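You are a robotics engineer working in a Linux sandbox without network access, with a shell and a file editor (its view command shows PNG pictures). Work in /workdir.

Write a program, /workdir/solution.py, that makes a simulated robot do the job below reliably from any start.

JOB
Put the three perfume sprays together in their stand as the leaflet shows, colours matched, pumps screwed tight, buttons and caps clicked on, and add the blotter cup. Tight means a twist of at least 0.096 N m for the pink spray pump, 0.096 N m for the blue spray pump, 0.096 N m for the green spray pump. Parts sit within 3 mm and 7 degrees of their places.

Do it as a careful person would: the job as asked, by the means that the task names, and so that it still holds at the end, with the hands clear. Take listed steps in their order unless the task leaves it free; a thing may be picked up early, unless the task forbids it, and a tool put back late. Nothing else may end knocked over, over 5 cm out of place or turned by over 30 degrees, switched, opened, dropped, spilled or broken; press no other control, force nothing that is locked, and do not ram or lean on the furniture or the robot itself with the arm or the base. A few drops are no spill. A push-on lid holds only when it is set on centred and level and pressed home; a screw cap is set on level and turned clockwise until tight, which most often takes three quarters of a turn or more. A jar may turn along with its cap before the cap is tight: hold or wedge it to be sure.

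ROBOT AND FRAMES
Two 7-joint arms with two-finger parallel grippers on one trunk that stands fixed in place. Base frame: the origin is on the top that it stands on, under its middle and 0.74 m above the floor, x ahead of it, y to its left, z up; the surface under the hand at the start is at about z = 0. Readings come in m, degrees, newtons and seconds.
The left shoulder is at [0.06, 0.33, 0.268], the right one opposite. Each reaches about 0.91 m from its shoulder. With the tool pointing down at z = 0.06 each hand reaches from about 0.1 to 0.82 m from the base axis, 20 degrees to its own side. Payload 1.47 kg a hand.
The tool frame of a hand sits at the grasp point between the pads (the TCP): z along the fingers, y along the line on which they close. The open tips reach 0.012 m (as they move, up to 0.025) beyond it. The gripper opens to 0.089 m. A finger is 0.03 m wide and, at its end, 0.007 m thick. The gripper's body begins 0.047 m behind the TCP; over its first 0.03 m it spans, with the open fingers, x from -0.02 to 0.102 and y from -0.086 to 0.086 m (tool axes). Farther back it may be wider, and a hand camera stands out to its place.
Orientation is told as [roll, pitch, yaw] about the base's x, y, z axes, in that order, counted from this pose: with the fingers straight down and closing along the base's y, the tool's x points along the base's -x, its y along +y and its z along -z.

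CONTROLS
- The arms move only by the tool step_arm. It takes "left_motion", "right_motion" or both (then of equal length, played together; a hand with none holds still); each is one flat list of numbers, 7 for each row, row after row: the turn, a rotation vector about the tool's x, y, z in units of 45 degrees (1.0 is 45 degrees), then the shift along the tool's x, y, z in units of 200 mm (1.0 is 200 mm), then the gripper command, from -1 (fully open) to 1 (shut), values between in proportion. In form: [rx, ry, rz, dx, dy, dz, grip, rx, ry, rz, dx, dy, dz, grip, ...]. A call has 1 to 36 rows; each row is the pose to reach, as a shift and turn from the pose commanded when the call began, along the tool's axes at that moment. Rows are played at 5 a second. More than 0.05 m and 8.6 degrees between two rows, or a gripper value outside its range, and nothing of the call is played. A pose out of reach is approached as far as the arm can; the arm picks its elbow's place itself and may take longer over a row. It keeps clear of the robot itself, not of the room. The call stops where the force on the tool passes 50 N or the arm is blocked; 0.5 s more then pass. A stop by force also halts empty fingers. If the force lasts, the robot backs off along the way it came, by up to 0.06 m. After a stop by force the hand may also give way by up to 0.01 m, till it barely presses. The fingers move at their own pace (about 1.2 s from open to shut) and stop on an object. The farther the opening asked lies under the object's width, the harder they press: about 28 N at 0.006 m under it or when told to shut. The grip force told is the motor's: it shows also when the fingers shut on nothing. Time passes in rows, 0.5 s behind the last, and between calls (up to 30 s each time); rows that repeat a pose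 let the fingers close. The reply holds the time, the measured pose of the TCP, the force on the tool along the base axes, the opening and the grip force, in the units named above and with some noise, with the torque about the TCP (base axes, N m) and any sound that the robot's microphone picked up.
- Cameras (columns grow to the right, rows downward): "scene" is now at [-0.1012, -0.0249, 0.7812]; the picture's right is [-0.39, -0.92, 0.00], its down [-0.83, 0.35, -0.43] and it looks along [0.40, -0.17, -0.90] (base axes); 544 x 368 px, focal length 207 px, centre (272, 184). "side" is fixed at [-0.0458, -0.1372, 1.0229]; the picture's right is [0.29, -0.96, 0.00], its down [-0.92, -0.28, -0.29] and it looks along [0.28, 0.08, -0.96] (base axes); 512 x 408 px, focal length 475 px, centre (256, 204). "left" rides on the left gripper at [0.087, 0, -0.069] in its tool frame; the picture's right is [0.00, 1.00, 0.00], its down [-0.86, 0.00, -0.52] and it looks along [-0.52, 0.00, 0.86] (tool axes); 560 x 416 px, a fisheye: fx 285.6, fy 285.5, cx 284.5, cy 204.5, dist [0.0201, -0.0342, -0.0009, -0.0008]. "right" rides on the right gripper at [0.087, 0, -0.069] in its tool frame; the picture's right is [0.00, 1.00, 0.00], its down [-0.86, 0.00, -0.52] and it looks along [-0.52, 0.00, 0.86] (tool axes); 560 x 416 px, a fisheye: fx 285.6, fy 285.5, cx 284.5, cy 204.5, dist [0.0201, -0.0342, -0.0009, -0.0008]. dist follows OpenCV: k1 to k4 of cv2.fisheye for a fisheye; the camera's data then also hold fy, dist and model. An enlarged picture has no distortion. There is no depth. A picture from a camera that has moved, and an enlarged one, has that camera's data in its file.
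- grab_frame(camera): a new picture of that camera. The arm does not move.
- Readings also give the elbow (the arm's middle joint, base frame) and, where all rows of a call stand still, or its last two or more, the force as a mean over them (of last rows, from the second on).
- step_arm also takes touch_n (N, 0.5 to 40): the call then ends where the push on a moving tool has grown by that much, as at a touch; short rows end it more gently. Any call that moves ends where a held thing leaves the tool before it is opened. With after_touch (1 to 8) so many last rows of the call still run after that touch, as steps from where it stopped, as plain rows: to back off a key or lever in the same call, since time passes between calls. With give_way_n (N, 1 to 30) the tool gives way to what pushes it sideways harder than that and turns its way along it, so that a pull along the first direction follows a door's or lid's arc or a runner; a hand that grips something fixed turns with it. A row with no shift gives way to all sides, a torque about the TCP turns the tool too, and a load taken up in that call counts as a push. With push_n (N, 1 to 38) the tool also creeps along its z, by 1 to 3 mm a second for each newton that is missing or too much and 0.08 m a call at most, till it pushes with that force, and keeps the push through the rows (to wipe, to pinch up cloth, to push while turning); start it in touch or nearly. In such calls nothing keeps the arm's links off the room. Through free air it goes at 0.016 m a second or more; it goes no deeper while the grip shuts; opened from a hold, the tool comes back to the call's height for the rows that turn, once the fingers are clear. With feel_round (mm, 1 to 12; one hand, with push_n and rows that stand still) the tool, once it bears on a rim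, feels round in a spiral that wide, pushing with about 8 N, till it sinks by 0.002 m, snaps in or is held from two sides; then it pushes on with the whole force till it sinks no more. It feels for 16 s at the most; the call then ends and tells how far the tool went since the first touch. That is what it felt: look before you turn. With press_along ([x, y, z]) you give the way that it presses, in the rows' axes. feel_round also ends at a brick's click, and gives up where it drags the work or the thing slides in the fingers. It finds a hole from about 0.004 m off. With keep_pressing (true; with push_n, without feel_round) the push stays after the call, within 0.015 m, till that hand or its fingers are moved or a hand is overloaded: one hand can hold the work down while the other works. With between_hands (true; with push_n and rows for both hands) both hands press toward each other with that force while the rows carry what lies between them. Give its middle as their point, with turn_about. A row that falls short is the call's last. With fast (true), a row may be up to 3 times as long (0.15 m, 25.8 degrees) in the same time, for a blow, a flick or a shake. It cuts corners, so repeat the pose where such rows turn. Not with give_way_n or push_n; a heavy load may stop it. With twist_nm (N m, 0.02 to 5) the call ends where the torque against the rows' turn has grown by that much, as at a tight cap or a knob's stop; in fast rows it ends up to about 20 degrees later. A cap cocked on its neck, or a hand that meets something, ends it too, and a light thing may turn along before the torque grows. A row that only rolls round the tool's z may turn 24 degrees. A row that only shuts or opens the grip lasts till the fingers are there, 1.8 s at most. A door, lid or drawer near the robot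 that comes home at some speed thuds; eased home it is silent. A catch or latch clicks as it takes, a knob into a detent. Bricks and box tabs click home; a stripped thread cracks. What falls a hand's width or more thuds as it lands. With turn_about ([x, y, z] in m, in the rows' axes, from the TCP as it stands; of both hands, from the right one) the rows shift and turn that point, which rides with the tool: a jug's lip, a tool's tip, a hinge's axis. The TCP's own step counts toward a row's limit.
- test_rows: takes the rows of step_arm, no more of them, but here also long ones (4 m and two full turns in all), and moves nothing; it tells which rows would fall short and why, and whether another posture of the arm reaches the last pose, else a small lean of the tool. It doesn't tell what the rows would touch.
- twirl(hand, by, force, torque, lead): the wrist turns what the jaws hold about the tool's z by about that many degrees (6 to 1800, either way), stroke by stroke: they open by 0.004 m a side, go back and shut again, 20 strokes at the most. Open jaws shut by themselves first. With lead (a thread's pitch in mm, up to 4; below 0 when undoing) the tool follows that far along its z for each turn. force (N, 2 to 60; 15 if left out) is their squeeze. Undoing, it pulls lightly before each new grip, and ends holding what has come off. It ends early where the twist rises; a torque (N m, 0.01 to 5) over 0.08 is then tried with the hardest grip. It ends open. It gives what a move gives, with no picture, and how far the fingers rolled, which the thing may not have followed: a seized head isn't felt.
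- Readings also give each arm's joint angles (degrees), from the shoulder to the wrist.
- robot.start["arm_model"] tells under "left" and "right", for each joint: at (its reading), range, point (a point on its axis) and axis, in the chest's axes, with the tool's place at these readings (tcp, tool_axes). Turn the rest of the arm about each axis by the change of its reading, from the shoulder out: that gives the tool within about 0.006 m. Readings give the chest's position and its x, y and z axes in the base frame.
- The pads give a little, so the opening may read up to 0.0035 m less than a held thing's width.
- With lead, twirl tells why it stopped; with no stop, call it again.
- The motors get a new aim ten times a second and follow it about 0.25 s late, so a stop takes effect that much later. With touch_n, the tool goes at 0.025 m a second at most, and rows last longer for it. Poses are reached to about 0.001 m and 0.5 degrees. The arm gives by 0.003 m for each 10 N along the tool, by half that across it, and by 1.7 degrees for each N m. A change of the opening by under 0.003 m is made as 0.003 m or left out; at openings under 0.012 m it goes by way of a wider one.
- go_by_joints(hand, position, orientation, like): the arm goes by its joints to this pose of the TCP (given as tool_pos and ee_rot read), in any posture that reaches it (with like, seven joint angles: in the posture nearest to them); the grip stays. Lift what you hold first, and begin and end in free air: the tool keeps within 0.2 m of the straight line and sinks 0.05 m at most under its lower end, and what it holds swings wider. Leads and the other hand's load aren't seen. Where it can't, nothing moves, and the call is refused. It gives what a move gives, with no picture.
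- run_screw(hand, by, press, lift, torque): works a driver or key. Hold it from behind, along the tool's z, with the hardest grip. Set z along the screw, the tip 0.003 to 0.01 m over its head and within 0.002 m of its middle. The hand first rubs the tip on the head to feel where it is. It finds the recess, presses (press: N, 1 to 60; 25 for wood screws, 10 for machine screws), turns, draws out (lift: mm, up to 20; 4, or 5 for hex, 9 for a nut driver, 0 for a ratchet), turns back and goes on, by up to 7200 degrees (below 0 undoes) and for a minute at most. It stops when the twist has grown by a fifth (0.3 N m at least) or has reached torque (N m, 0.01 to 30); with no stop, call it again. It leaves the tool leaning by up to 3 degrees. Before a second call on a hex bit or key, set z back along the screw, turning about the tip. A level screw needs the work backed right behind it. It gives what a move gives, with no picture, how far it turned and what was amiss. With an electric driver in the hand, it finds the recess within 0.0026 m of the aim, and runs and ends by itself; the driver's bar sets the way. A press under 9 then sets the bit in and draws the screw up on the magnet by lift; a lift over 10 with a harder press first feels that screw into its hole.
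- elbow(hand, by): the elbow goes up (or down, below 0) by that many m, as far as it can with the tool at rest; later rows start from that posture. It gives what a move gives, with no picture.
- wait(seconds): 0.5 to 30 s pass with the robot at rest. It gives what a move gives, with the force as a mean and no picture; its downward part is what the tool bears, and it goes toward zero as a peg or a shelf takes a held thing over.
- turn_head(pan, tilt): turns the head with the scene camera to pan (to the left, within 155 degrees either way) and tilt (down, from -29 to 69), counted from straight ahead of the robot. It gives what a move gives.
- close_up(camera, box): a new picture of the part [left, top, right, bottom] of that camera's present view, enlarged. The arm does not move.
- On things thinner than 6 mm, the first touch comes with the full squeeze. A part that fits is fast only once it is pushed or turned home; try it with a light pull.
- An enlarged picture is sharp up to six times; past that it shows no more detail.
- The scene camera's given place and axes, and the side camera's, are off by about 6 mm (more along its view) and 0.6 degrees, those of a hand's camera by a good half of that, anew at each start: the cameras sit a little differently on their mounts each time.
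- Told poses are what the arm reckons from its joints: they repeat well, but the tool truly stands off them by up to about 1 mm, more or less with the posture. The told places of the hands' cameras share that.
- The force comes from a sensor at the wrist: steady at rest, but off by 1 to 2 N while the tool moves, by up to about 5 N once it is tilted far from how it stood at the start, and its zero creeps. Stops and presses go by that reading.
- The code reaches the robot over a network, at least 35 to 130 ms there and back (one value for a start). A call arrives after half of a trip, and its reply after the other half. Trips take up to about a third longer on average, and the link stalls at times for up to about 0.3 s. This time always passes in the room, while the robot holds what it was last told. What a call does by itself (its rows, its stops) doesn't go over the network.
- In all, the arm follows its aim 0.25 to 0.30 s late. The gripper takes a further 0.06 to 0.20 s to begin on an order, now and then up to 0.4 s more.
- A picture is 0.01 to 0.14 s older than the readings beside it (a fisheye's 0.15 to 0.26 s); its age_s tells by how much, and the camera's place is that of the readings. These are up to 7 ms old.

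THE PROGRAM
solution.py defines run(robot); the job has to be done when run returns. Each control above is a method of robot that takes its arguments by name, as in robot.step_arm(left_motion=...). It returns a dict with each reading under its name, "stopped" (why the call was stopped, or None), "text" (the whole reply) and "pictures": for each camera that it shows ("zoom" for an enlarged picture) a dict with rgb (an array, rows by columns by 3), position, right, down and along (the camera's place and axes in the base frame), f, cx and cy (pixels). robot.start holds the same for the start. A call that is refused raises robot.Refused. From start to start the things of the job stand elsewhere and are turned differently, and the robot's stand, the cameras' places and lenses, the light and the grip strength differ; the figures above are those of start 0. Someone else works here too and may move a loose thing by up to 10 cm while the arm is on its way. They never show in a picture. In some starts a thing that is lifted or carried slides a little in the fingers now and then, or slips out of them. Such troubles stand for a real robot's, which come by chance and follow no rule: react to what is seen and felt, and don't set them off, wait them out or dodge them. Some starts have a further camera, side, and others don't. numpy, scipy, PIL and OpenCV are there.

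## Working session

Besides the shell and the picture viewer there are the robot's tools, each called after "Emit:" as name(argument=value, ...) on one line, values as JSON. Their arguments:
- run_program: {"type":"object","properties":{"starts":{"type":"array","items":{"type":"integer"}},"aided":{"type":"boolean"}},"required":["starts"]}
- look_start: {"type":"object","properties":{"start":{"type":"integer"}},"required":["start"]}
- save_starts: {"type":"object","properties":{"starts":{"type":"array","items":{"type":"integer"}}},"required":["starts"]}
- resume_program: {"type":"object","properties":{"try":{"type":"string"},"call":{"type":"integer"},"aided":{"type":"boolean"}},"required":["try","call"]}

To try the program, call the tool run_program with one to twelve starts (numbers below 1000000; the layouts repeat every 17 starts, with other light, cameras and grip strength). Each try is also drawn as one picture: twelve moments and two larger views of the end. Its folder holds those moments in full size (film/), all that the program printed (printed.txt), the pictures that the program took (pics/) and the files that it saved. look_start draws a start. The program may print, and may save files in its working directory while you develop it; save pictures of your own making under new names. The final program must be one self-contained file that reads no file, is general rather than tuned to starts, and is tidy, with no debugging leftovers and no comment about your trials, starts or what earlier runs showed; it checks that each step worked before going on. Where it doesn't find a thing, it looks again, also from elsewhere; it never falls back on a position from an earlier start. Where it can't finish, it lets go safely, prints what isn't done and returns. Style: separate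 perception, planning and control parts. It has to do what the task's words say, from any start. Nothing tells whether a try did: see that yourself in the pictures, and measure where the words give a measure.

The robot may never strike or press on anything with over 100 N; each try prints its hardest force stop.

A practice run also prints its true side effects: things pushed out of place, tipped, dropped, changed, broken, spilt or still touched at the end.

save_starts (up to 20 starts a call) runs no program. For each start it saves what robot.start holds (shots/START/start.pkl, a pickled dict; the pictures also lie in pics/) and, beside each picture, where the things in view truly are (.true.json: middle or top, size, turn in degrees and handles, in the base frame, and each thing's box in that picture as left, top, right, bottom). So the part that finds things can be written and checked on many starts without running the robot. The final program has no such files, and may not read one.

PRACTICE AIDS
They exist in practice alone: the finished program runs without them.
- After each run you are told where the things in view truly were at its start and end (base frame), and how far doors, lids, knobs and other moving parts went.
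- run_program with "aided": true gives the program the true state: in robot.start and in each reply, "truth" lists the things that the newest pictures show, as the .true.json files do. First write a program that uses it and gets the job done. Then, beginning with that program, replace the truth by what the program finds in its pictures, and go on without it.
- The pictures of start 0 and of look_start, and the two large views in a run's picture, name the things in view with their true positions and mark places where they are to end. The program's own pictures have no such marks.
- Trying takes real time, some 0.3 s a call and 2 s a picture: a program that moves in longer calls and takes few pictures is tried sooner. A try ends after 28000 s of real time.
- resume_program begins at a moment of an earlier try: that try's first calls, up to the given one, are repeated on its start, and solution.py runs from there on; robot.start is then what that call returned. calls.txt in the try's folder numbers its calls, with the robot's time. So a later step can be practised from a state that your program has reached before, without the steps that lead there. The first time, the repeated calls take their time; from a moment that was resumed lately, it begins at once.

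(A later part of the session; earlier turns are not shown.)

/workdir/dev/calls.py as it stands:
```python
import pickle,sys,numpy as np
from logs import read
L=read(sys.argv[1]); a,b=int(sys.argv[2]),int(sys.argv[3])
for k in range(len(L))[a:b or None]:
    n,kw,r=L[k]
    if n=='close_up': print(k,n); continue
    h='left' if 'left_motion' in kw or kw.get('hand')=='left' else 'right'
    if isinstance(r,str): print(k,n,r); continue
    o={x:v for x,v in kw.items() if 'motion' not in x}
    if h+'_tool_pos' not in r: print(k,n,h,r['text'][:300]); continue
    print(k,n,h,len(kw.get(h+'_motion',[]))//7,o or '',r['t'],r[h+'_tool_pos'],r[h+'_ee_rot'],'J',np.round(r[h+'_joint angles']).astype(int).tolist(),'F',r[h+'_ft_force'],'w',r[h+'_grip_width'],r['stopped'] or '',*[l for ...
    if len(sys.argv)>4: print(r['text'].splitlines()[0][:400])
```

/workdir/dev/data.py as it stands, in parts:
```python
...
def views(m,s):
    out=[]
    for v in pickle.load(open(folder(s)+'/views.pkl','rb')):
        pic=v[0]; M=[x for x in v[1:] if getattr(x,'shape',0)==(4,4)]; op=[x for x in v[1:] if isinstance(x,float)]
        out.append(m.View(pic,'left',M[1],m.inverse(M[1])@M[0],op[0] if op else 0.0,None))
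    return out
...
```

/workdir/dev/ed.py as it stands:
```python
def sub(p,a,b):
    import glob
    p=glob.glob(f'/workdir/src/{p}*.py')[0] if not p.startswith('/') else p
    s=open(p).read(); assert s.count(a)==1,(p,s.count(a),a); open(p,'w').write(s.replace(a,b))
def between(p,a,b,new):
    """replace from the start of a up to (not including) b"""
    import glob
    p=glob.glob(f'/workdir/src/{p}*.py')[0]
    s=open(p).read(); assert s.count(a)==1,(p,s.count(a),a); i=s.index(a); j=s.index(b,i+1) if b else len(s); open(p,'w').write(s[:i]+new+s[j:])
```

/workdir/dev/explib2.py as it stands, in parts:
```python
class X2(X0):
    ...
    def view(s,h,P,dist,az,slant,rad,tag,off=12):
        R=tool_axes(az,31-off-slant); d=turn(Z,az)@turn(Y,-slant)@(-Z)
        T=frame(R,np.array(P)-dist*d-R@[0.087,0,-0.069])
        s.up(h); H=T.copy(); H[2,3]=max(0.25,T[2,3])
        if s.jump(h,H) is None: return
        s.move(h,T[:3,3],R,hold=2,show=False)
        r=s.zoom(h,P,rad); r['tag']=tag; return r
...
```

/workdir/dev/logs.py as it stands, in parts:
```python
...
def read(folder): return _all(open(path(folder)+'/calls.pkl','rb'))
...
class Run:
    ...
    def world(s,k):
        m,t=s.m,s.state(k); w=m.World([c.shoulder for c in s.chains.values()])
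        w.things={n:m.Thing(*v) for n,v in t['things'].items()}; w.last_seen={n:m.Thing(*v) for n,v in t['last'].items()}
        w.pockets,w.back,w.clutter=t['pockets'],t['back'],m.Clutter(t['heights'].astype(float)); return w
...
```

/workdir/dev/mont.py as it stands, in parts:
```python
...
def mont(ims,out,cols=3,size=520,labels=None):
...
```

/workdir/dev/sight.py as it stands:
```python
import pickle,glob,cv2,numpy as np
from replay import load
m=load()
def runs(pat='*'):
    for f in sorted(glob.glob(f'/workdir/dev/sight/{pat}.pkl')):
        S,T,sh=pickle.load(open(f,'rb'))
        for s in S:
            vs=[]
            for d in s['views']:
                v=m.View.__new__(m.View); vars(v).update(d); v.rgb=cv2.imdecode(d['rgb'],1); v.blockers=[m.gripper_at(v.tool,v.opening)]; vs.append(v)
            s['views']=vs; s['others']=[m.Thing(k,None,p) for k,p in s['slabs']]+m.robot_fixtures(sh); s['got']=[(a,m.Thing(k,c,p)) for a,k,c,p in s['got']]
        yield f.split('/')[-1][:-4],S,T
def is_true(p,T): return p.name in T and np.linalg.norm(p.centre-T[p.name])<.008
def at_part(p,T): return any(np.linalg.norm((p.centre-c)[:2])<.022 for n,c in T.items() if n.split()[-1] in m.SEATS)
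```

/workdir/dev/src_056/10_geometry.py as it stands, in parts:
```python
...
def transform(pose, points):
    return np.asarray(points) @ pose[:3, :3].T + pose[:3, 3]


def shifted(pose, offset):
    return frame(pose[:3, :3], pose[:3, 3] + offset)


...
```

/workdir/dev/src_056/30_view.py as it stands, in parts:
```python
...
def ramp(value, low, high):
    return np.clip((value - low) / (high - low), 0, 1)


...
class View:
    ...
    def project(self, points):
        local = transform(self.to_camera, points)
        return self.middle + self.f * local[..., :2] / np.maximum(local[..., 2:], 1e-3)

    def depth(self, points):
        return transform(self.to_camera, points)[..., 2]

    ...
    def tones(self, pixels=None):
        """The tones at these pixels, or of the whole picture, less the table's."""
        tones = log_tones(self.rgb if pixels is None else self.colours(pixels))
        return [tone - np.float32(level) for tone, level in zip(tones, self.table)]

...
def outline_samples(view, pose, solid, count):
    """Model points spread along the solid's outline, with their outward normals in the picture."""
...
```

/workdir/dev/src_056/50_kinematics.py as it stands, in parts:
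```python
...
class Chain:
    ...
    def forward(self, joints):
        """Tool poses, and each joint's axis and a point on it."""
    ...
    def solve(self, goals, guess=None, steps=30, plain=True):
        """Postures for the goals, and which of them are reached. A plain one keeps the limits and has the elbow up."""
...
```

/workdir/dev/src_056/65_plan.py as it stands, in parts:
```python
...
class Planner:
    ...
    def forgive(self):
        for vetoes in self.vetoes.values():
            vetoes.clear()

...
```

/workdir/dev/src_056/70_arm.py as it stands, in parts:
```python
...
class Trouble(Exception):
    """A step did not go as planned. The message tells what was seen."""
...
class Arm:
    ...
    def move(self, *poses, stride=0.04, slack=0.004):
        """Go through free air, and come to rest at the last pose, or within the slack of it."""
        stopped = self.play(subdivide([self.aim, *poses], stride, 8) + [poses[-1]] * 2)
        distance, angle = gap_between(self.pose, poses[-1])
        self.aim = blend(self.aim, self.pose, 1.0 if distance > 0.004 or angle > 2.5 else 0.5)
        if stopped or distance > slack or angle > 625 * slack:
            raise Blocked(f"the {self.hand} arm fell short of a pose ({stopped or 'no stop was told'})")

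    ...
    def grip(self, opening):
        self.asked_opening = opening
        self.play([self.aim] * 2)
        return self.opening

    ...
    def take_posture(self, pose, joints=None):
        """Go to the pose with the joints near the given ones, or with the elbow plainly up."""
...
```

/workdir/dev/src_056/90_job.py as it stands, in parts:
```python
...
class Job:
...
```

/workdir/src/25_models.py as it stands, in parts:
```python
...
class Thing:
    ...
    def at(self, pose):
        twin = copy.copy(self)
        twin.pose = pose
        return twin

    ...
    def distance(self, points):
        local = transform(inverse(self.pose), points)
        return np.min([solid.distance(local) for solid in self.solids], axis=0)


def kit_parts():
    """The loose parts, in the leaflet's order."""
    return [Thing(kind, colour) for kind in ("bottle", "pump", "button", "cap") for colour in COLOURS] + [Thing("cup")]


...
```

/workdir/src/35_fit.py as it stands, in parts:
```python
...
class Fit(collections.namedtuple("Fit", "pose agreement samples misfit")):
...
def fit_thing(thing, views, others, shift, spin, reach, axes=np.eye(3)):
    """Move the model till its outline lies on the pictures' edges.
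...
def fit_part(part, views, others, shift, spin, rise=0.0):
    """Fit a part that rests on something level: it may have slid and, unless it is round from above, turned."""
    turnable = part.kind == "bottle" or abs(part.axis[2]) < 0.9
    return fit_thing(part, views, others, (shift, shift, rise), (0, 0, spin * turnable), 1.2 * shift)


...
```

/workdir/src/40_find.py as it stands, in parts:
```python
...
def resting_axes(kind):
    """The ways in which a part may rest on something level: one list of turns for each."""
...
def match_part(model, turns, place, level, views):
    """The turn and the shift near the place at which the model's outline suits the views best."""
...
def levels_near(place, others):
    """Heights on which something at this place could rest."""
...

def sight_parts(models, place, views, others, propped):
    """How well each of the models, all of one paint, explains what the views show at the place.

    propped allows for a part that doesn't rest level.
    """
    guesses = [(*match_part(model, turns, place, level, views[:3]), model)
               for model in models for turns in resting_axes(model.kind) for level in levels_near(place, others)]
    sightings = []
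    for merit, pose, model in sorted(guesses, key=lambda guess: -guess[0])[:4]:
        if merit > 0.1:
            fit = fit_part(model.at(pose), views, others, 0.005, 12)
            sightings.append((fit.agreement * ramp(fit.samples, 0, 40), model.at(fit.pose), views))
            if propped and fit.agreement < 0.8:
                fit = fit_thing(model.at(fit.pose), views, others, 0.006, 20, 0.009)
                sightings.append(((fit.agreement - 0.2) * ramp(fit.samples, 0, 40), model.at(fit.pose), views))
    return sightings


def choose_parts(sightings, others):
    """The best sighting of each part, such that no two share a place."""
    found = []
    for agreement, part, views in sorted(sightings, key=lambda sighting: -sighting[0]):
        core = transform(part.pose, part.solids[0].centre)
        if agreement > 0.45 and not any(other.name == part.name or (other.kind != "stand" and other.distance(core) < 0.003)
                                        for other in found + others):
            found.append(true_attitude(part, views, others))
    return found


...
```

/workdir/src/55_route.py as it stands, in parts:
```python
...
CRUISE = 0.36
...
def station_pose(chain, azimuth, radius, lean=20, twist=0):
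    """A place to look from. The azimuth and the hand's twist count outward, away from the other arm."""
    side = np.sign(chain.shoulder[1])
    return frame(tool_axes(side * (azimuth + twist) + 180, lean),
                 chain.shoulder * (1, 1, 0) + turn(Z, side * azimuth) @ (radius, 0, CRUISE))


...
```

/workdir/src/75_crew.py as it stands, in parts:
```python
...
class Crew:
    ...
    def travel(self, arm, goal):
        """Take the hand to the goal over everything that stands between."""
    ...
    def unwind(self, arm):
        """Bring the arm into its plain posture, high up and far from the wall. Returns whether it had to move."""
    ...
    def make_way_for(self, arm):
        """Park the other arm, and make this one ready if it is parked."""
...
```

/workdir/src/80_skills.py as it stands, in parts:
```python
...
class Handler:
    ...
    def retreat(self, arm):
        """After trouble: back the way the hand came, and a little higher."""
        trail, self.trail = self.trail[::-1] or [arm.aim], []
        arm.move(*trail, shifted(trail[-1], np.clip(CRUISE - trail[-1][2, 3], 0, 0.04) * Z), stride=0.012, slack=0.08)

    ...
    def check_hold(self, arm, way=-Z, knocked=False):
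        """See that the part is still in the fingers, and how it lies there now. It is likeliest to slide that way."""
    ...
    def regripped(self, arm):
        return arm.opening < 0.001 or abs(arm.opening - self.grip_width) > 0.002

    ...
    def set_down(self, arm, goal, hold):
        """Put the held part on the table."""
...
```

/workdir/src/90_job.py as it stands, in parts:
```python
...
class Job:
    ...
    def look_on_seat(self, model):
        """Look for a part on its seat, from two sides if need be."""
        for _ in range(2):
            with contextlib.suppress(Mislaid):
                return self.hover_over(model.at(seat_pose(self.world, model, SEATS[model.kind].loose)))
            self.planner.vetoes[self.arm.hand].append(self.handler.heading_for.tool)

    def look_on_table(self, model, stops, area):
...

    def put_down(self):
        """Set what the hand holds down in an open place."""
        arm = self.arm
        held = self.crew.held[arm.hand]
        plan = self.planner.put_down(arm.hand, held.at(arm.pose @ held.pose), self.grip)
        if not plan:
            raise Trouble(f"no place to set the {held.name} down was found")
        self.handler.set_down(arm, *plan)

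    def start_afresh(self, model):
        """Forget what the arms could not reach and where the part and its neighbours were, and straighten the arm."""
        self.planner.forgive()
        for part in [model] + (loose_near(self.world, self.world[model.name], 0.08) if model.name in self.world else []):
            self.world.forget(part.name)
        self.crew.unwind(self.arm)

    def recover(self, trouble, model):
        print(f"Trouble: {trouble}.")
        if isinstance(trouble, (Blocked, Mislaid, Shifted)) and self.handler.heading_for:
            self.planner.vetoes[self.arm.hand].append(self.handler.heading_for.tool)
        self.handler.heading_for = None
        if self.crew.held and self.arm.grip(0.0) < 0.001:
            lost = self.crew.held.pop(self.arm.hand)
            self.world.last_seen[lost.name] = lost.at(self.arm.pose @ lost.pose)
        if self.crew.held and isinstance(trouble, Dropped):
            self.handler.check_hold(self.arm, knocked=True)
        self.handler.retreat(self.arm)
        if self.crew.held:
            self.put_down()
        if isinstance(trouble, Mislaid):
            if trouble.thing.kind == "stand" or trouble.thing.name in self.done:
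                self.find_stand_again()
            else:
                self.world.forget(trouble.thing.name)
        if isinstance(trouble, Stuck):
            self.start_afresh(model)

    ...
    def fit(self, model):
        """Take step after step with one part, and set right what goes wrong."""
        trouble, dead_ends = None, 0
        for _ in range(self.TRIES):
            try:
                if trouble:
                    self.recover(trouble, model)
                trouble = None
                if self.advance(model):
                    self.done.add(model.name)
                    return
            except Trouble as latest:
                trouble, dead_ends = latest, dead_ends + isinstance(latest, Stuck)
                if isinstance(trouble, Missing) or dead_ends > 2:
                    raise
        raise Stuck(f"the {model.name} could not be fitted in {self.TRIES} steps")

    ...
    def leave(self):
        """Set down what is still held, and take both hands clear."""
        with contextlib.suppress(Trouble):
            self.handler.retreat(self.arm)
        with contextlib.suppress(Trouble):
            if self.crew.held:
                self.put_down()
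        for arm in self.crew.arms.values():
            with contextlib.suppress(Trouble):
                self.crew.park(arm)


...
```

```bash
cd /workdir && export PYTHONPATH=dev:$PYTHONPATH OMP_NUM_THREADS=1; python3 - <<'E'
from ed import *
between('40','def sight_parts','def choose_parts','''def rimmed_share(part, view):
    """The share of the part's outline along which a thin bright line runs."""
    points, normals = outline_samples(view, part.pose, part.solids[0], 40)
    along = np.arange(-9, 10) * max(0.0004 * view.f / view.depth(part.centre), 0.8)
    light = view.tones(view.project(transform(part.pose, points))[:, None] + along[:, None] * normals[:, None])[2]
    return ramp((light[:, 4:-4] - np.maximum(light[:, :-8], light[:, 8:])).max(axis=1), 0.1, 0.25).mean()


def sighting(model, fit, views, doubt=0.0):
    """The part as fitted, with a merit. Pans of eye shadow look like the small parts, but for their white rims."""
    part = model.at(fit.pose)
    if part.kind not in ("bottle", "cup"):
        doubt += 0.5 * ramp(np.mean([rimmed_share(part, view) for view in views]), 0.15, 0.6)
    return (fit.agreement - doubt) * ramp(fit.samples, 0, 40), part, views


def sight_parts(models, place, views, others, propped):
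    """How well each of the models, all of one paint, explains what the views show at the place.

    propped allows for a part that doesn't rest level.
    """
    guesses = [(*match_part(model, turns, place, level, views[:3]), model)
               for model in models for turns in resting_axes(model.kind) for level in levels_near(place, others)]
    sightings = []
    for merit, pose, model in sorted(guesses, key=lambda guess: -guess[0])[:4]:
        if merit > 0.1:
            fit = fit_part(model.at(pose), views, others, 0.005, 12)
            sightings.append(sighting(model, fit, views))
            if propped and fit.agreement < 0.8:
                sightings.append(sighting(model, fit_thing(model.at(fit.pose), views, others, 0.006, 20, 0.009), views, 0.2))
    return sightings


''')
sub('40','''    for agreement, part, views in sorted(sightings, key=lambda sighting: -sighting[0]):
        core = transform(part.pose, part.solids[0].centre)
        if agreement > 0.45 and not any(other.name == part.name or (other.kind != "stand" and other.distance(core) < 0.003)
                                        for other in found + others):''','''    for merit, part, views in sorted(sightings, key=lambda sighted: -sighted[0]):
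        core = transform(part.pose, part.solids[0].centre)
        if merit > 0.48 and not any(other.name == part.name or (other.kind != "stand" and other.distance(core) < 0.003)
                                    for other in found + others):''')
sub('40','def sighting(','def judged(')
sub('40','append(sighting(model, fit, views))','append(judged(model, fit, views))')
sub('40','append(sighting(model, fit_thing','append(judged(model, fit_thing')
sub('40','key=lambda sighted: -sighted[0]','key=lambda sighting: -sighting[0]')
E
cat > dev/t80.py <<'E'
import sys
from sight import *; from mont import mont
F=[]
for run,S,T in runs(sys.argv[1]):
    G=[]
    for s in S:
        got=[m.judged(p,m.Fit(p.pose,a,99,0),s['views']) for a,p in s['got']]
        if max([a for a,p in s['got'] if not at_part(p,T)],default=0)>.3:
            got+=[m.judged(p,m.fit_thing(p,s['views'],s['others'],.006,20,.009),s['views'],.2) for a,p in s['got']]
        G+=[(a,p,s,b-a) for (a,p,_),b in zip(got,[x[0] for x in s['got']]+[0]*4)]
    tr=sorted(max([(a,p.name,d) for a,p,s,d in G if p.name==q.name and is_true(p,T)]) for q in m.kit_parts())
    a,p,s,_=max((x for x in G if not at_part(x[1],T)),key=lambda x:x[0])
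    wrong=max((a-max(b for b,q,t,_ in G if is_true(q,T) and np.linalg.norm((q.centre-p.centre)[:2])<.04),p.name) for a,p,s,_ in G if at_part(p,T) and np.linalg.norm((p.centre-T[p.name])[:2])>.03)
    print(run[9:],f'true min {tr[0][0]:.2f} {tr[0][1]} maxpen {max(t[2] for t in tr):.2f} | false {p.name} {a:.2f} | other kind {wrong[0]:.2f} {wrong[1]}',flush=True)
    v=s['views'][0]; x,y=v.project(p.centre).astype(int); h=int(.035*v.f/np.linalg.norm(v.eye-p.centre)); F.append((a,f'{run[9:]} {p.name} {a:.2f}',v.rgb[max(y-h,0):y+h,max(x-h,0):x+h,::-1].copy()))
F.sort(key=lambda f:-f[0]); F=F[:8]; mont([f[2] for f in F],f'dev/{sys.argv[2]}.png',8,190,[f[1] for f in F])
E
python3 dev/t80.py '05[356]*' a > /tmp/a.txt & python3 dev/t80.py '0[45][1789]*' b; wait; cat /tmp/a.txt
```

```text
19 true min 0.75 green bottle maxpen 0.00 | false blue button 0.36 | other kind -0.34 blue button
20 true min 0.68 green cap maxpen 0.00 | false pink button 0.35 | other kind -0.40 pink button
23 true min 0.80 cup maxpen 0.00 | false cup 0.34 | other kind -0.43 green cap
35 true min 0.69 blue bottle maxpen 0.00 | false pink button 0.40 | other kind -0.33 pink button
26 true min 0.67 green bottle maxpen 0.00 | false cup 0.36 | other kind -0.24 green button
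27 true min 0.82 green button maxpen 0.00 | false pink button 0.36 | other kind -0.40 green button
30 true min 0.60 green bottle maxpen 0.00 | false cup 0.41 | other kind -0.32 green cap
31 true min 0.68 green cap maxpen 0.00 | false blue button 0.35 | other kind -0.31 pink button
24 true min 0.74 green bottle maxpen 0.00 | false cup 0.31 | other kind -0.21 pink button
32 true min 0.81 cup maxpen 0.00 | false cup 0.37 | other kind -0.53 blue button
33 true min 0.72 green cap maxpen 0.00 | false cup 0.38 | other kind -0.29 pink button
41 true min 0.55 green bottle maxpen 0.00 | false cup 0.33 | other kind -0.21 pink button
101 true min 0.73 green cap maxpen 0.00 | false cup 0.37 | other kind -0.28 pink button
102 true min 0.65 blue cap maxpen 0.00 | false cup 0.35 | other kind -0.27 blue button
103 true min 0.59 green bottle maxpen 0.00 | false pink button 0.44 | other kind -0.19 blue button
104 true min 0.76 green bottle maxpen 0.00 | false green bottle 0.37 | other kind -0.37 blue button
105 true min 0.74 green cap maxpen 0.00 | false cup 0.39 | other kind -0.37 blue button
109 true min 0.65 pink pump maxpen 0.00 | false cup 0.37 | other kind -0.20 pink button
115 true min 0.75 cup maxpen 0.00 | false pink bottle 0.32 | other kind -0.39 blue button
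119 true min 0.62 blue cap maxpen 0.00 | false cup 0.35 | other kind -0.21 blue button
215 true min 0.67 green pump maxpen 0.00 | false cup 0.33 | other kind -0.33 green button
216 true min 0.82 cup maxpen 0.00 | false pink bottle 0.35 | other kind -0.48 pink button
306 true min 0.78 cup maxpen 0.00 | false pink button 0.41 | other kind -0.35 blue button
307 true min 0.66 pink bottle maxpen 0.00 | false cup 0.39 | other kind -0.16 pink button
308 true min 0.74 cup maxpen 0.00 | false green bottle 0.36 | other kind -0.40 blue button
309 true min 0.72 green cap maxpen 0.00 | false pink bottle 0.41 | other kind -0.34 blue button
310 true min 0.57 green pump maxpen 0.00 | false green bottle 0.36 | other kind -0.14 green button
311 true min 0.87 cup maxpen 0.00 | false pink bottle 0.38 | other kind -0.38 blue button
312 true min 0.53 cup maxpen 0.00 | false cup 0.35 | other kind -0.25 green button
313 true min 0.63 pink pump maxpen 0.00 | false cup 0.36 | other kind -0.30 pink button
314 true min 0.72 green cap maxpen 0.00 | false pink bottle 0.44 | other kind -0.33 blue button
```

View /workdir/dev/a.png

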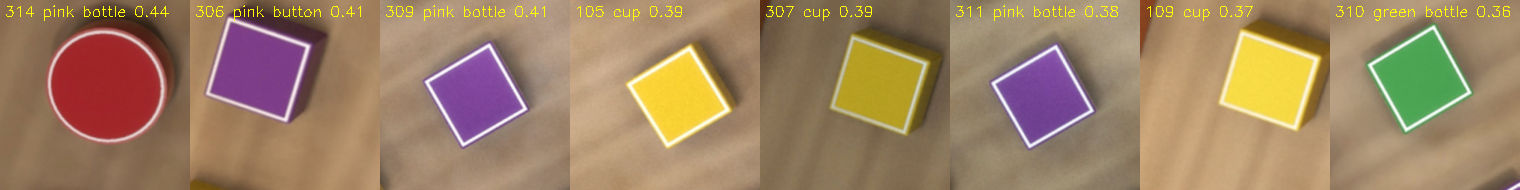

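```bash
cd /workdir && export PYTHONPATH=dev:$PYTHONPATH OMP_NUM_THREADS=1; python3 - <<'E'
from ed import *
between('90','    def put_down(self):','    def start_afresh','''    def give_up_hold(self):
        if self.handler.heading_for:
            self.planner.vetoes[self.arm.hand].append(self.handler.heading_for.tool)

    def free_hand(self):
        """Back out, and set what is still in the fingers down in an open place."""
        arm, held = self.arm, self.crew.held
        if held and arm.grip(0.0) < 0.001:
            lost = held.pop(arm.hand)
            self.world.last_seen[lost.name] = lost.at(arm.pose @ lost.pose)
        if held and self.handler.regripped(arm):
            self.handler.check_hold(arm)
        self.handler.retreat(arm)
        if held:
            part = held[arm.hand].at(arm.pose @ held[arm.hand].pose)
            plan = self.planner.put_down(arm.hand, part, self.grip)
            if not plan:
                self.planner.forgive()
                raise Trouble(f"no place to set the {part.name} down was found")
            self.handler.set_down(arm, *plan)

''')
between('90','        if isinstance(trouble, (Blocked, Mislaid, Shifted))','        if isinstance(trouble, Mislaid):','''        if isinstance(trouble, (Blocked, Mislaid, Shifted)):
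            self.give_up_hold()
        self.handler.heading_for = None
        self.free_hand()
''')
sub('90','''SEATS[model.kind].loose)))
            self.planner.vetoes[self.arm.hand].append(self.handler.heading_for.tool)
''','''SEATS[model.kind].loose)))
            self.give_up_hold()
''')
between('90','''        with contextlib.suppress(Trouble):
            self.handler.retreat(self.arm)''','        for arm in self.crew.arms.values():','''        for _ in range(self.TRIES):
            with contextlib.suppress(Trouble):
                self.free_hand()
                break
            self.give_up_hold()
''')
E
sed -n '/def give_up_hold/,/def advance/p;/def leave/,$p' src/90_job.py; cat dev/build.py; sed -n 44,70p dev/hook.py
```

```text
    def give_up_hold(self):
        if self.handler.heading_for:
            self.planner.vetoes[self.arm.hand].append(self.handler.heading_for.tool)

    def free_hand(self):
        """Back out, and set what is still in the fingers down in an open place."""
        arm, held = self.arm, self.crew.held
        if held and arm.grip(0.0) < 0.001:
            lost = held.pop(arm.hand)
            self.world.last_seen[lost.name] = lost.at(arm.pose @ lost.pose)
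        if held and self.handler.regripped(arm):
            self.handler.check_hold(arm)
        self.handler.retreat(arm)
        if held:
            part = held[arm.hand].at(arm.pose @ held[arm.hand].pose)
            plan = self.planner.put_down(arm.hand, part, self.grip)
            if not plan:
                self.planner.forgive()
                raise Trouble(f"no place to set the {part.name} down was found")
            self.handler.set_down(arm, *plan)

    def start_afresh(self, model):
        """Forget what the arms could not reach and where the part and its neighbours were, and straighten the arm."""
        self.planner.forgive()
        for part in [model] + (loose_near(self.world, self.world[model.name], 0.08) if model.name in self.world else []):
            self.world.forget(part.name)
        self.crew.unwind(self.arm)

    def recover(self, trouble, model):
        print(f"Trouble: {trouble}.")
        if isinstance(trouble, (Blocked, Mislaid, Shifted)):
            self.give_up_hold()
        self.handler.heading_for = None
        self.free_hand()
        if isinstance(trouble, Mislaid):
            if trouble.thing.kind == "stand" or trouble.thing.name in self.done:
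                self.find_stand_again()
            else:
                self.world.forget(trouble.thing.name)
        if isinstance(trouble, Stuck):
            self.start_afresh(model)

    def advance(self, model):
    def leave(self):
        """Set down what is still held, and take both hands clear."""
        for _ in range(self.TRIES):
            with contextlib.suppress(Trouble):
                self.free_hand()
                break
            self.give_up_hold()
        for arm in self.crew.arms.values():
            with contextlib.suppress(Trouble):
                self.crew.park(arm)


def run(robot):
    job = Job(robot)
    try:
        job.do()
    except Trouble as trouble:
        print(f"Stopped: {trouble}.")
    finally:
        job.leave()
        undone = [part.name for part in kit_parts() if part.name not in job.done]
        print("Not done: " + ", ".join(undone) if undone else "All parts are fitted.")
"""build.py [final] [extra.py ...]"""
import sys,glob
a=sys.argv[1:]; final='final' in a
fs=sorted(glob.glob('/workdir/src/*.py'))+[x for x in a if x!='final']+([] if final else ['/workdir/dev/hook.py'])
open('/workdir/solution.py','w').write(''.join(open(f).read() for f in fs))
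_run = run
def run(robot):
    global _L, print
    _L = _Logged(robot); t = _tm.time()
    import builtins, resource
    print = lambda *a: builtins.print(f"[{len(_L.log)-1}]", *a, file=_out, flush=True)
    _out = open("dev.txt", "w")
    try:
        if "_RESUME" in globals():
            start, state = _RESUME; now = _L.start; _L.start = start
            job = Job(_L); job.crew.link.readings = now if "left_tool_pos" in now else _L.wait(seconds=0.5); _restore(job, state); job.take_stock = lambda: None
            globals().get("experiment", Job.do)(job)
        else: _run(_L)
    except Exception: print("CRASH", *_tb.format_exc().splitlines()[-7:])
    finally:
        print("real s", round(_tm.time() - t), "cpu", round(_tm.process_time()), "MB", resource.getrusage(0).ru_maxrss // 1000, {k: round(v) for k, v in _L.spent.items()}); _out.close()
```

```bash
cd /workdir && cat > dev/exp_twist.py <<'E'

def _do(job):
    c=job.crew
    for arm in c.arms.values(): arm.move(shifted(arm.pose,(CRUISE-arm.pose[2,3])*Z))
    for arm in c.arms.values():
        c.make_way_for(arm)
        for s in (1,-1):
            up=shifted(station_pose(arm.chain,-35*s if s>0 else 20,0.46,0),0.06*Z); c.travel(arm,up)
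            j=arm.chain.solve([up])[0][0]; arm.take_posture(up,j+(-2.8*s,0,2.8*s,0,0,0,0))
            j=np.radians([-143*s,67,157*s,137,-17*s,77,-9*s]); arm.take_posture(arm.chain.forward(j[None])[0][0],j)
            print(arm.hand,np.degrees(arm.joints).round()); c.unwind(arm); print(' ->',np.degrees(arm.joints).round(),[(n,r if isinstance(r,str) else '') for n,k,r in _L.log[-3:]])
Job.do=_do
E
python3 dev/build.py dev/exp_twist.py
```

```text
(no output)
```

Emit:
run_program(starts=[314], aided=true)

```text
start 314: the program ran to its end; ended at 123 s after 44 calls; force stops 0; side effects: none; picture: runs/057_start314/film.png
truly, at the start (base frame, m): marble perfume stand middle [0.325, 0.405, 0.014], turned -90.0 degrees; pink perfume bottle middle [0.269, 0.572, 0.031], turned -6.0 degrees; blue perfume bottle middle [0.343, 0.688, 0.031], turned 177.0 degrees; green perfume bottle middle [0.464, 0.629, 0.031], turned -102.0 degrees; blotter cup middle [0.442, 0.293, 0.042], turned 68.0 degrees; pink spray pump middle [0.392, 0.456, 0.012], turned 36.0 degrees; pink spray button middle [0.089, 0.544, 0.007], turned 114.0 degrees; pink spray cap middle [0.446, 0.37, 0.014], turned -128.0 degrees; blue spray pump middle [0.128, 0.058, 0.012], turned 132.0 degrees; blue spray button middle [0.132, 0.22, 0.007], turned 139.0 degrees; blue spray cap middle [0.185, 0.495, 0.014], turned -119.0 degrees; green spray pump middle [0.248, 0.296, 0.012], turned -34.0 degrees; green spray button middle [0.179, 0.597, 0.007], turned 122.0 degrees; green spray cap middle [0.244, 0.429, 0.014], turned -131.0 degrees; powder brush middle [0.445, -0.017, 0.034], turned -90.0 degrees; orange eyeshadow pan middle [0.372, 0.016, 0.008], turned -90.0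 degrees
truly, at the end (base frame, m): marble perfume stand middle [0.325, 0.405, 0.014], turned -90.0 degrees; pink perfume bottle middle [0.269, 0.572, 0.031], turned -6.0 degrees; blue perfume bottle middle [0.343, 0.688, 0.031], turned 177.0 degrees; green perfume bottle middle [0.464, 0.629, 0.031], turned -102.0 degrees; blotter cup middle [0.442, 0.293, 0.042], turned 68.0 degrees; pink spray pump middle [0.392, 0.456, 0.012], turned 36.0 degrees; pink spray button middle [0.089, 0.544, 0.007], turned 114.0 degrees; pink spray cap middle [0.446, 0.37, 0.014], turned -128.0 degrees; blue spray pump middle [0.128, 0.058, 0.012], turned 132.0 degrees; blue spray cap middle [0.185, 0.495, 0.014], turned -119.0 degrees; green spray pump middle [0.248, 0.296, 0.012], turned -34.0 degrees; green spray button middle [0.179, 0.597, 0.007], turned 122.0 degrees; green spray cap middle [0.244, 0.429, 0.014], turned -131.0 degrees; palette mirror middle [0.393, -0.47, 0.049], turned -90.0 degrees; eyeshadow brush middle [0.336, -0.47, 0.026], turned -90.0 degrees; brush holder middle [0.365, -0.47, 0.015], turned -90.0 degrees
```

```bash
cd /workdir && cat runs/057*/dev.txt | cut -c1-250
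```

```text
[13] left [-139.   68.  156.  137.  -20.   78.   -6.]
[15]  -> [  0. -35.  -0. 116.   0.  99.   0.] [('go_by_joints', ''), ('step_arm', ''), ('go_by_joints', '')]
[19] left [ 139.   69. -156.  137.   20.   78.    6.]
[21]  -> [  0. -35.   0. 116.  -0.  98.   0.] [('go_by_joints', ''), ('step_arm', ''), ('go_by_joints', '')]
[31] right [-139.   68.  156.  137.  -20.   78.   -6.]
[33]  -> [  0. -35.   0. 116.  -0.  98.   0.] [('go_by_joints', ''), ('step_arm', ''), ('go_by_joints', '')]
[37] right [ 139.   68. -156.  137.   20.   78.    6.]
[39]  -> [  0. -35.  -0. 116.  -0.  98.  -0.] [('go_by_joints', ''), ('step_arm', ''), ('go_by_joints', '')]
[44] Not done: pink bottle, blue bottle, green bottle, pink pump, blue pump, green pump, pink button, blue button, green button, pink cap, blue cap, green cap, cup
[44] real s 108 cpu 2 MB 115 {'step_arm': 59, 'test_rows': 1, 'go_by_joints': 47}
```

```bash
cd /workdir && sed -i 's/c.unwind(arm)/c.untwist_shoulder(arm)/' dev/exp_twist.py && python3 dev/build.py dev/exp_twist.py
```

```text
(no output)
```

Emit:
run_program(starts=[314], aided=true)

```text
start 314: the program ran to its end; ended at 124 s after 46 calls; force stops 0; side effects: none; picture: runs/058_start314/film.png
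truly, at the start (base frame, m): marble perfume stand middle [0.325, 0.405, 0.014], turned -90.0 degrees; pink perfume bottle middle [0.269, 0.572, 0.031], turned -6.0 degrees; blue perfume bottle middle [0.343, 0.688, 0.031], turned 177.0 degrees; green perfume bottle middle [0.464, 0.629, 0.031], turned -102.0 degrees; blotter cup middle [0.442, 0.293, 0.042], turned 68.0 degrees; pink spray pump middle [0.392, 0.456, 0.012], turned 36.0 degrees; pink spray button middle [0.089, 0.544, 0.007], turned 114.0 degrees; pink spray cap middle [0.446, 0.37, 0.014], turned -128.0 degrees; blue spray pump middle [0.128, 0.058, 0.012], turned 132.0 degrees; blue spray button middle [0.132, 0.22, 0.007], turned 139.0 degrees; blue spray cap middle [0.185, 0.495, 0.014], turned -119.0 degrees; green spray pump middle [0.248, 0.296, 0.012], turned -34.0 degrees; green spray button middle [0.179, 0.597, 0.007], turned 122.0 degrees; green spray cap middle [0.244, 0.429, 0.014], turned -131.0 degrees; powder brush middle [0.445, -0.017, 0.034], turned -90.0 degrees; orange eyeshadow pan middle [0.372, 0.016, 0.008], turned -90.0 degrees
truly, at the end (base frame, m): marble perfume stand middle [0.325, 0.405, 0.014], turned -90.0 degrees; pink perfume bottle middle [0.269, 0.572, 0.031], turned -6.0 degrees; blue perfume bottle middle [0.343, 0.688, 0.031], turned 177.0 degrees; green perfume bottle middle [0.464, 0.629, 0.031], turned -102.0 degrees; blotter cup middle [0.442, 0.293, 0.042], turned 68.0 degrees; pink spray pump middle [0.392, 0.456, 0.012], turned 36.0 degrees; pink spray button middle [0.089, 0.544, 0.007], turned 114.0 degrees; pink spray cap middle [0.446, 0.37, 0.014], turned -128.0 degrees; blue spray pump middle [0.128, 0.058, 0.012], turned 132.0 degrees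; blue spray cap middle [0.185, 0.495, 0.014], turned -119.0 degrees; green spray pump middle [0.248, 0.296, 0.012], turned -34.0 degrees; green spray button middle [0.179, 0.597, 0.007], turned 122.0 degrees; green spray cap middle [0.244, 0.429, 0.014], turned -131.0 degrees; palette mirror middle [0.393, -0.47, 0.049], turned -90.0 degrees; eyeshadow brush middle [0.336, -0.47, 0.026], turned -90.0 degrees; brush holder middle [0.365, -0.47, 0.015], turned -90.0 degrees
```

```bash
cd /workdir && cat runs/058*/dev.txt | cut -c1-200
```

```text
[13] left [-139.   69.  156.  137.  -20.   78.   -6.]
[15]  -> [-97.   1. 133.  86.  -1.  95.   1.] [('go_by_joints', ''), ('go_by_joints', ''), ('go_by_joints', '')]
[20] left [ 139.   69. -156.  137.   20.   78.    6.]
[22]  -> [ 164.    1. -130.   86.    1.   95.   -1.] [('go_by_joints', ''), ('go_by_joints', ''), ('go_by_joints', '')]
[32] right [-139.   69.  156.  137.  -20.   78.   -6.]
[34]  -> [-96.   1. 132.  86.  -1.  94.   1.] [('go_by_joints', ''), ('go_by_joints', ''), ('go_by_joints', '')]
[39] right [ 139.   69. -156.  137.   20.   78.    6.]
[41]  -> [ 177.    1. -142.   86.    0.   95.   -0.] [('go_by_joints', ''), ('go_by_joints', ''), ('go_by_joints', '')]
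[46] Not done: pink bottle, blue bottle, green bottle, pink pump, blue pump, green pump, pink button, blue button, green button, pink cap, blue cap, green cap, cup
[46] real s 83 cpu 1 MB 115 {'step_arm': 44, 'test_rows': 1, 'go_by_joints': 37}
```

```bash
cd /workdir && export PYTHONPATH=dev:$PYTHONPATH; python3 dev/calls.py 058_start314 11 22 | sed 's/\([0-9]\.[0-9][0-9]\)[0-9e-]*/\1/g' | cut -c1-330; python3 - <<'E'
from logs import *
L=read('058_start314'); print(L[15][2]['text'][:200]); print(L[15][2]['text'][-400:])
E
```

```text
11 step_arm left 8  27.9 [0.43, 0.06, 0.42] [0.1, -0.1, 145.0] J [-19, -1, 53, 86, 1, 95, -1] F [0.2, -0.1, 0.3] w 0.08 
12 go_by_joints left 0 {'hand': 'left', 'position': [0.43, 0.06, 0.42], 'orientation': [0.0, 0.0, 145.0], 'like': [-125.43, -0.68, 160.42, 86.01, -0.00, 94.67, -0.00]} 30.5 [0.43, 0.06, 0.41] [0.1, -0.1, 145.0] J [21, -1, 13, 86, 0, 95, 0] F [0.4, -0.6, 0.2] w 0.08 
13 go_by_joints left 0 {'hand': 'left', 'position': [0.33, 0.32, 0.42], 'orientation': [0.39, 30.39, 150.09], 'like': [-143.0, 67.0, 157.0, 137.0, -17.0, 77.0, -9.0]} 34.4 [0.33, 0.33, 0.42] [0.5, 30.6, 150.2] J [-139, 69, 156, 137, -20, 78, -6] F [0.3, -0.4, 0.1] w 0.08 
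14 go_by_joints left 0 {'hand': 'left', 'position': [0.43, 0.06, 0.42], 'orientation': [0.0, 0.0, 145.0], 'like': [-102.51, -0.68, 137.50, 86.01, -0.00, 94.67, -0.00]} 36.7 [0.43, 0.06, 0.41] [-0.2, 0.1, 145.1] J [-97, 1, 133, 86, -1, 95, 1] F [-0.1, -0.3, 0.2] w 0.08 
15 go_by_joints left 0 {'hand': 'left', 'position': [0.43, 0.06, 0.42], 'orientation': [0.0, 0.0, 145.0], 'like': [34.99, -0.68, -7.84, 86.01, -0.00, 94.67, -0.00]} 40.1 [0.43, 0.06, 0.42] [-0.1, 0.1, 145.1] J [-97, 1, 133, 86, -1, 95, 1] F [0.1, -0.4, 0.3] w 0.08 
16 test_rows left every row is in reach
17 step_arm left 20  44.8 [0.40, 0.44, 0.42] [6.7, 4.2, -162.7] J [-117, 50, 133, 106, -32, 102, 34] F [0.4, -0.8, 0.3] w 0.08 
18 step_arm left 5  46.4 [0.49, 0.48, 0.41] [0.1, -0.1, -160.0] J [-94, 34, 106, 84, -33, 104, 26] F [-0.1, 0.0, 0.5] w 0.08 
19 go_by_joints left 0 {'hand': 'left', 'position': [0.49, 0.48, 0.41], 'orientation': [0.0, 0.0, -160.0], 'like': [140.42, -0.68, -160.42, 86.01, -0.00, 94.67, -0.00]} 52.3 [0.49, 0.48, 0.41] [-0.2, -0.1, -160.2] J [117, 1, -138, 86, 0, 95, -1] F [0.1, -0.3, 0.2] w 0.08 
20 go_by_joints left 0 {'hand': 'left', 'position': [0.33, 0.32, 0.42], 'orientation': [-0.37, 30.39, -150.10], 'like': [143.0, 67.0, -157.0, 137.0, 17.0, 77.0, 9.0]} 54.4 [0.33, 0.33, 0.42] [-0.2, 30.6, -149.9] J [139, 69, -156, 137, 20, 78, 6] F [0.2, -0.4, 0.6] w 0.08 
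21 go_by_joints left 0 {'hand': 'left', 'position': [0.43, 0.06, 0.42], 'orientation': [0.0, 0.0, 145.0], 'like': [172.50, -0.68, -137.50, 86.01, -0.00, 94.67, -0.00]} 56.6 [0.43, 0.06, 0.42] [0.0, 0.0, 145.0] J [165, 1, -130, 86, 1, 95, -1] F [0.3, -0.6, 0.3] w 0.08 
t: 40.1
left_tool_pos: [0.4365, 0.0667, 0.42]
left_ee_rot: [-0.1, 0.1, 145.1]
left_ft_force: [0.1, -0.4, 0.3]
left_wrist_torque: [0.06, 0.01, 0.02]
left_grip_width: 0.0888
left_grasp_force: 0.1
left_j
18, 0.3601]
right_ee_rot: [0.0, 0.0, 130.1]
right_ft_force: [0.1, -0.1, -0.2]
right_wrist_torque: [0.03, 0.01, -0.01]
right_grip_width: 0.0888
right_grasp_force: 0.1
right_joint angles: [20.6, -23.9, -56.3, 106.2, -19.8, 87.7, 17.4]
right_elbow: [-0.0109, -0.4029, 0.5481]
chest position: [0.0, -0.0, 0.268]
chest axes: [[1.0, 0.0, 0.0], [0.0, 1.0, 0.0], [0.0, 0.0, 1.0]]
head pan, tilt: [32.6, 60.9]
```

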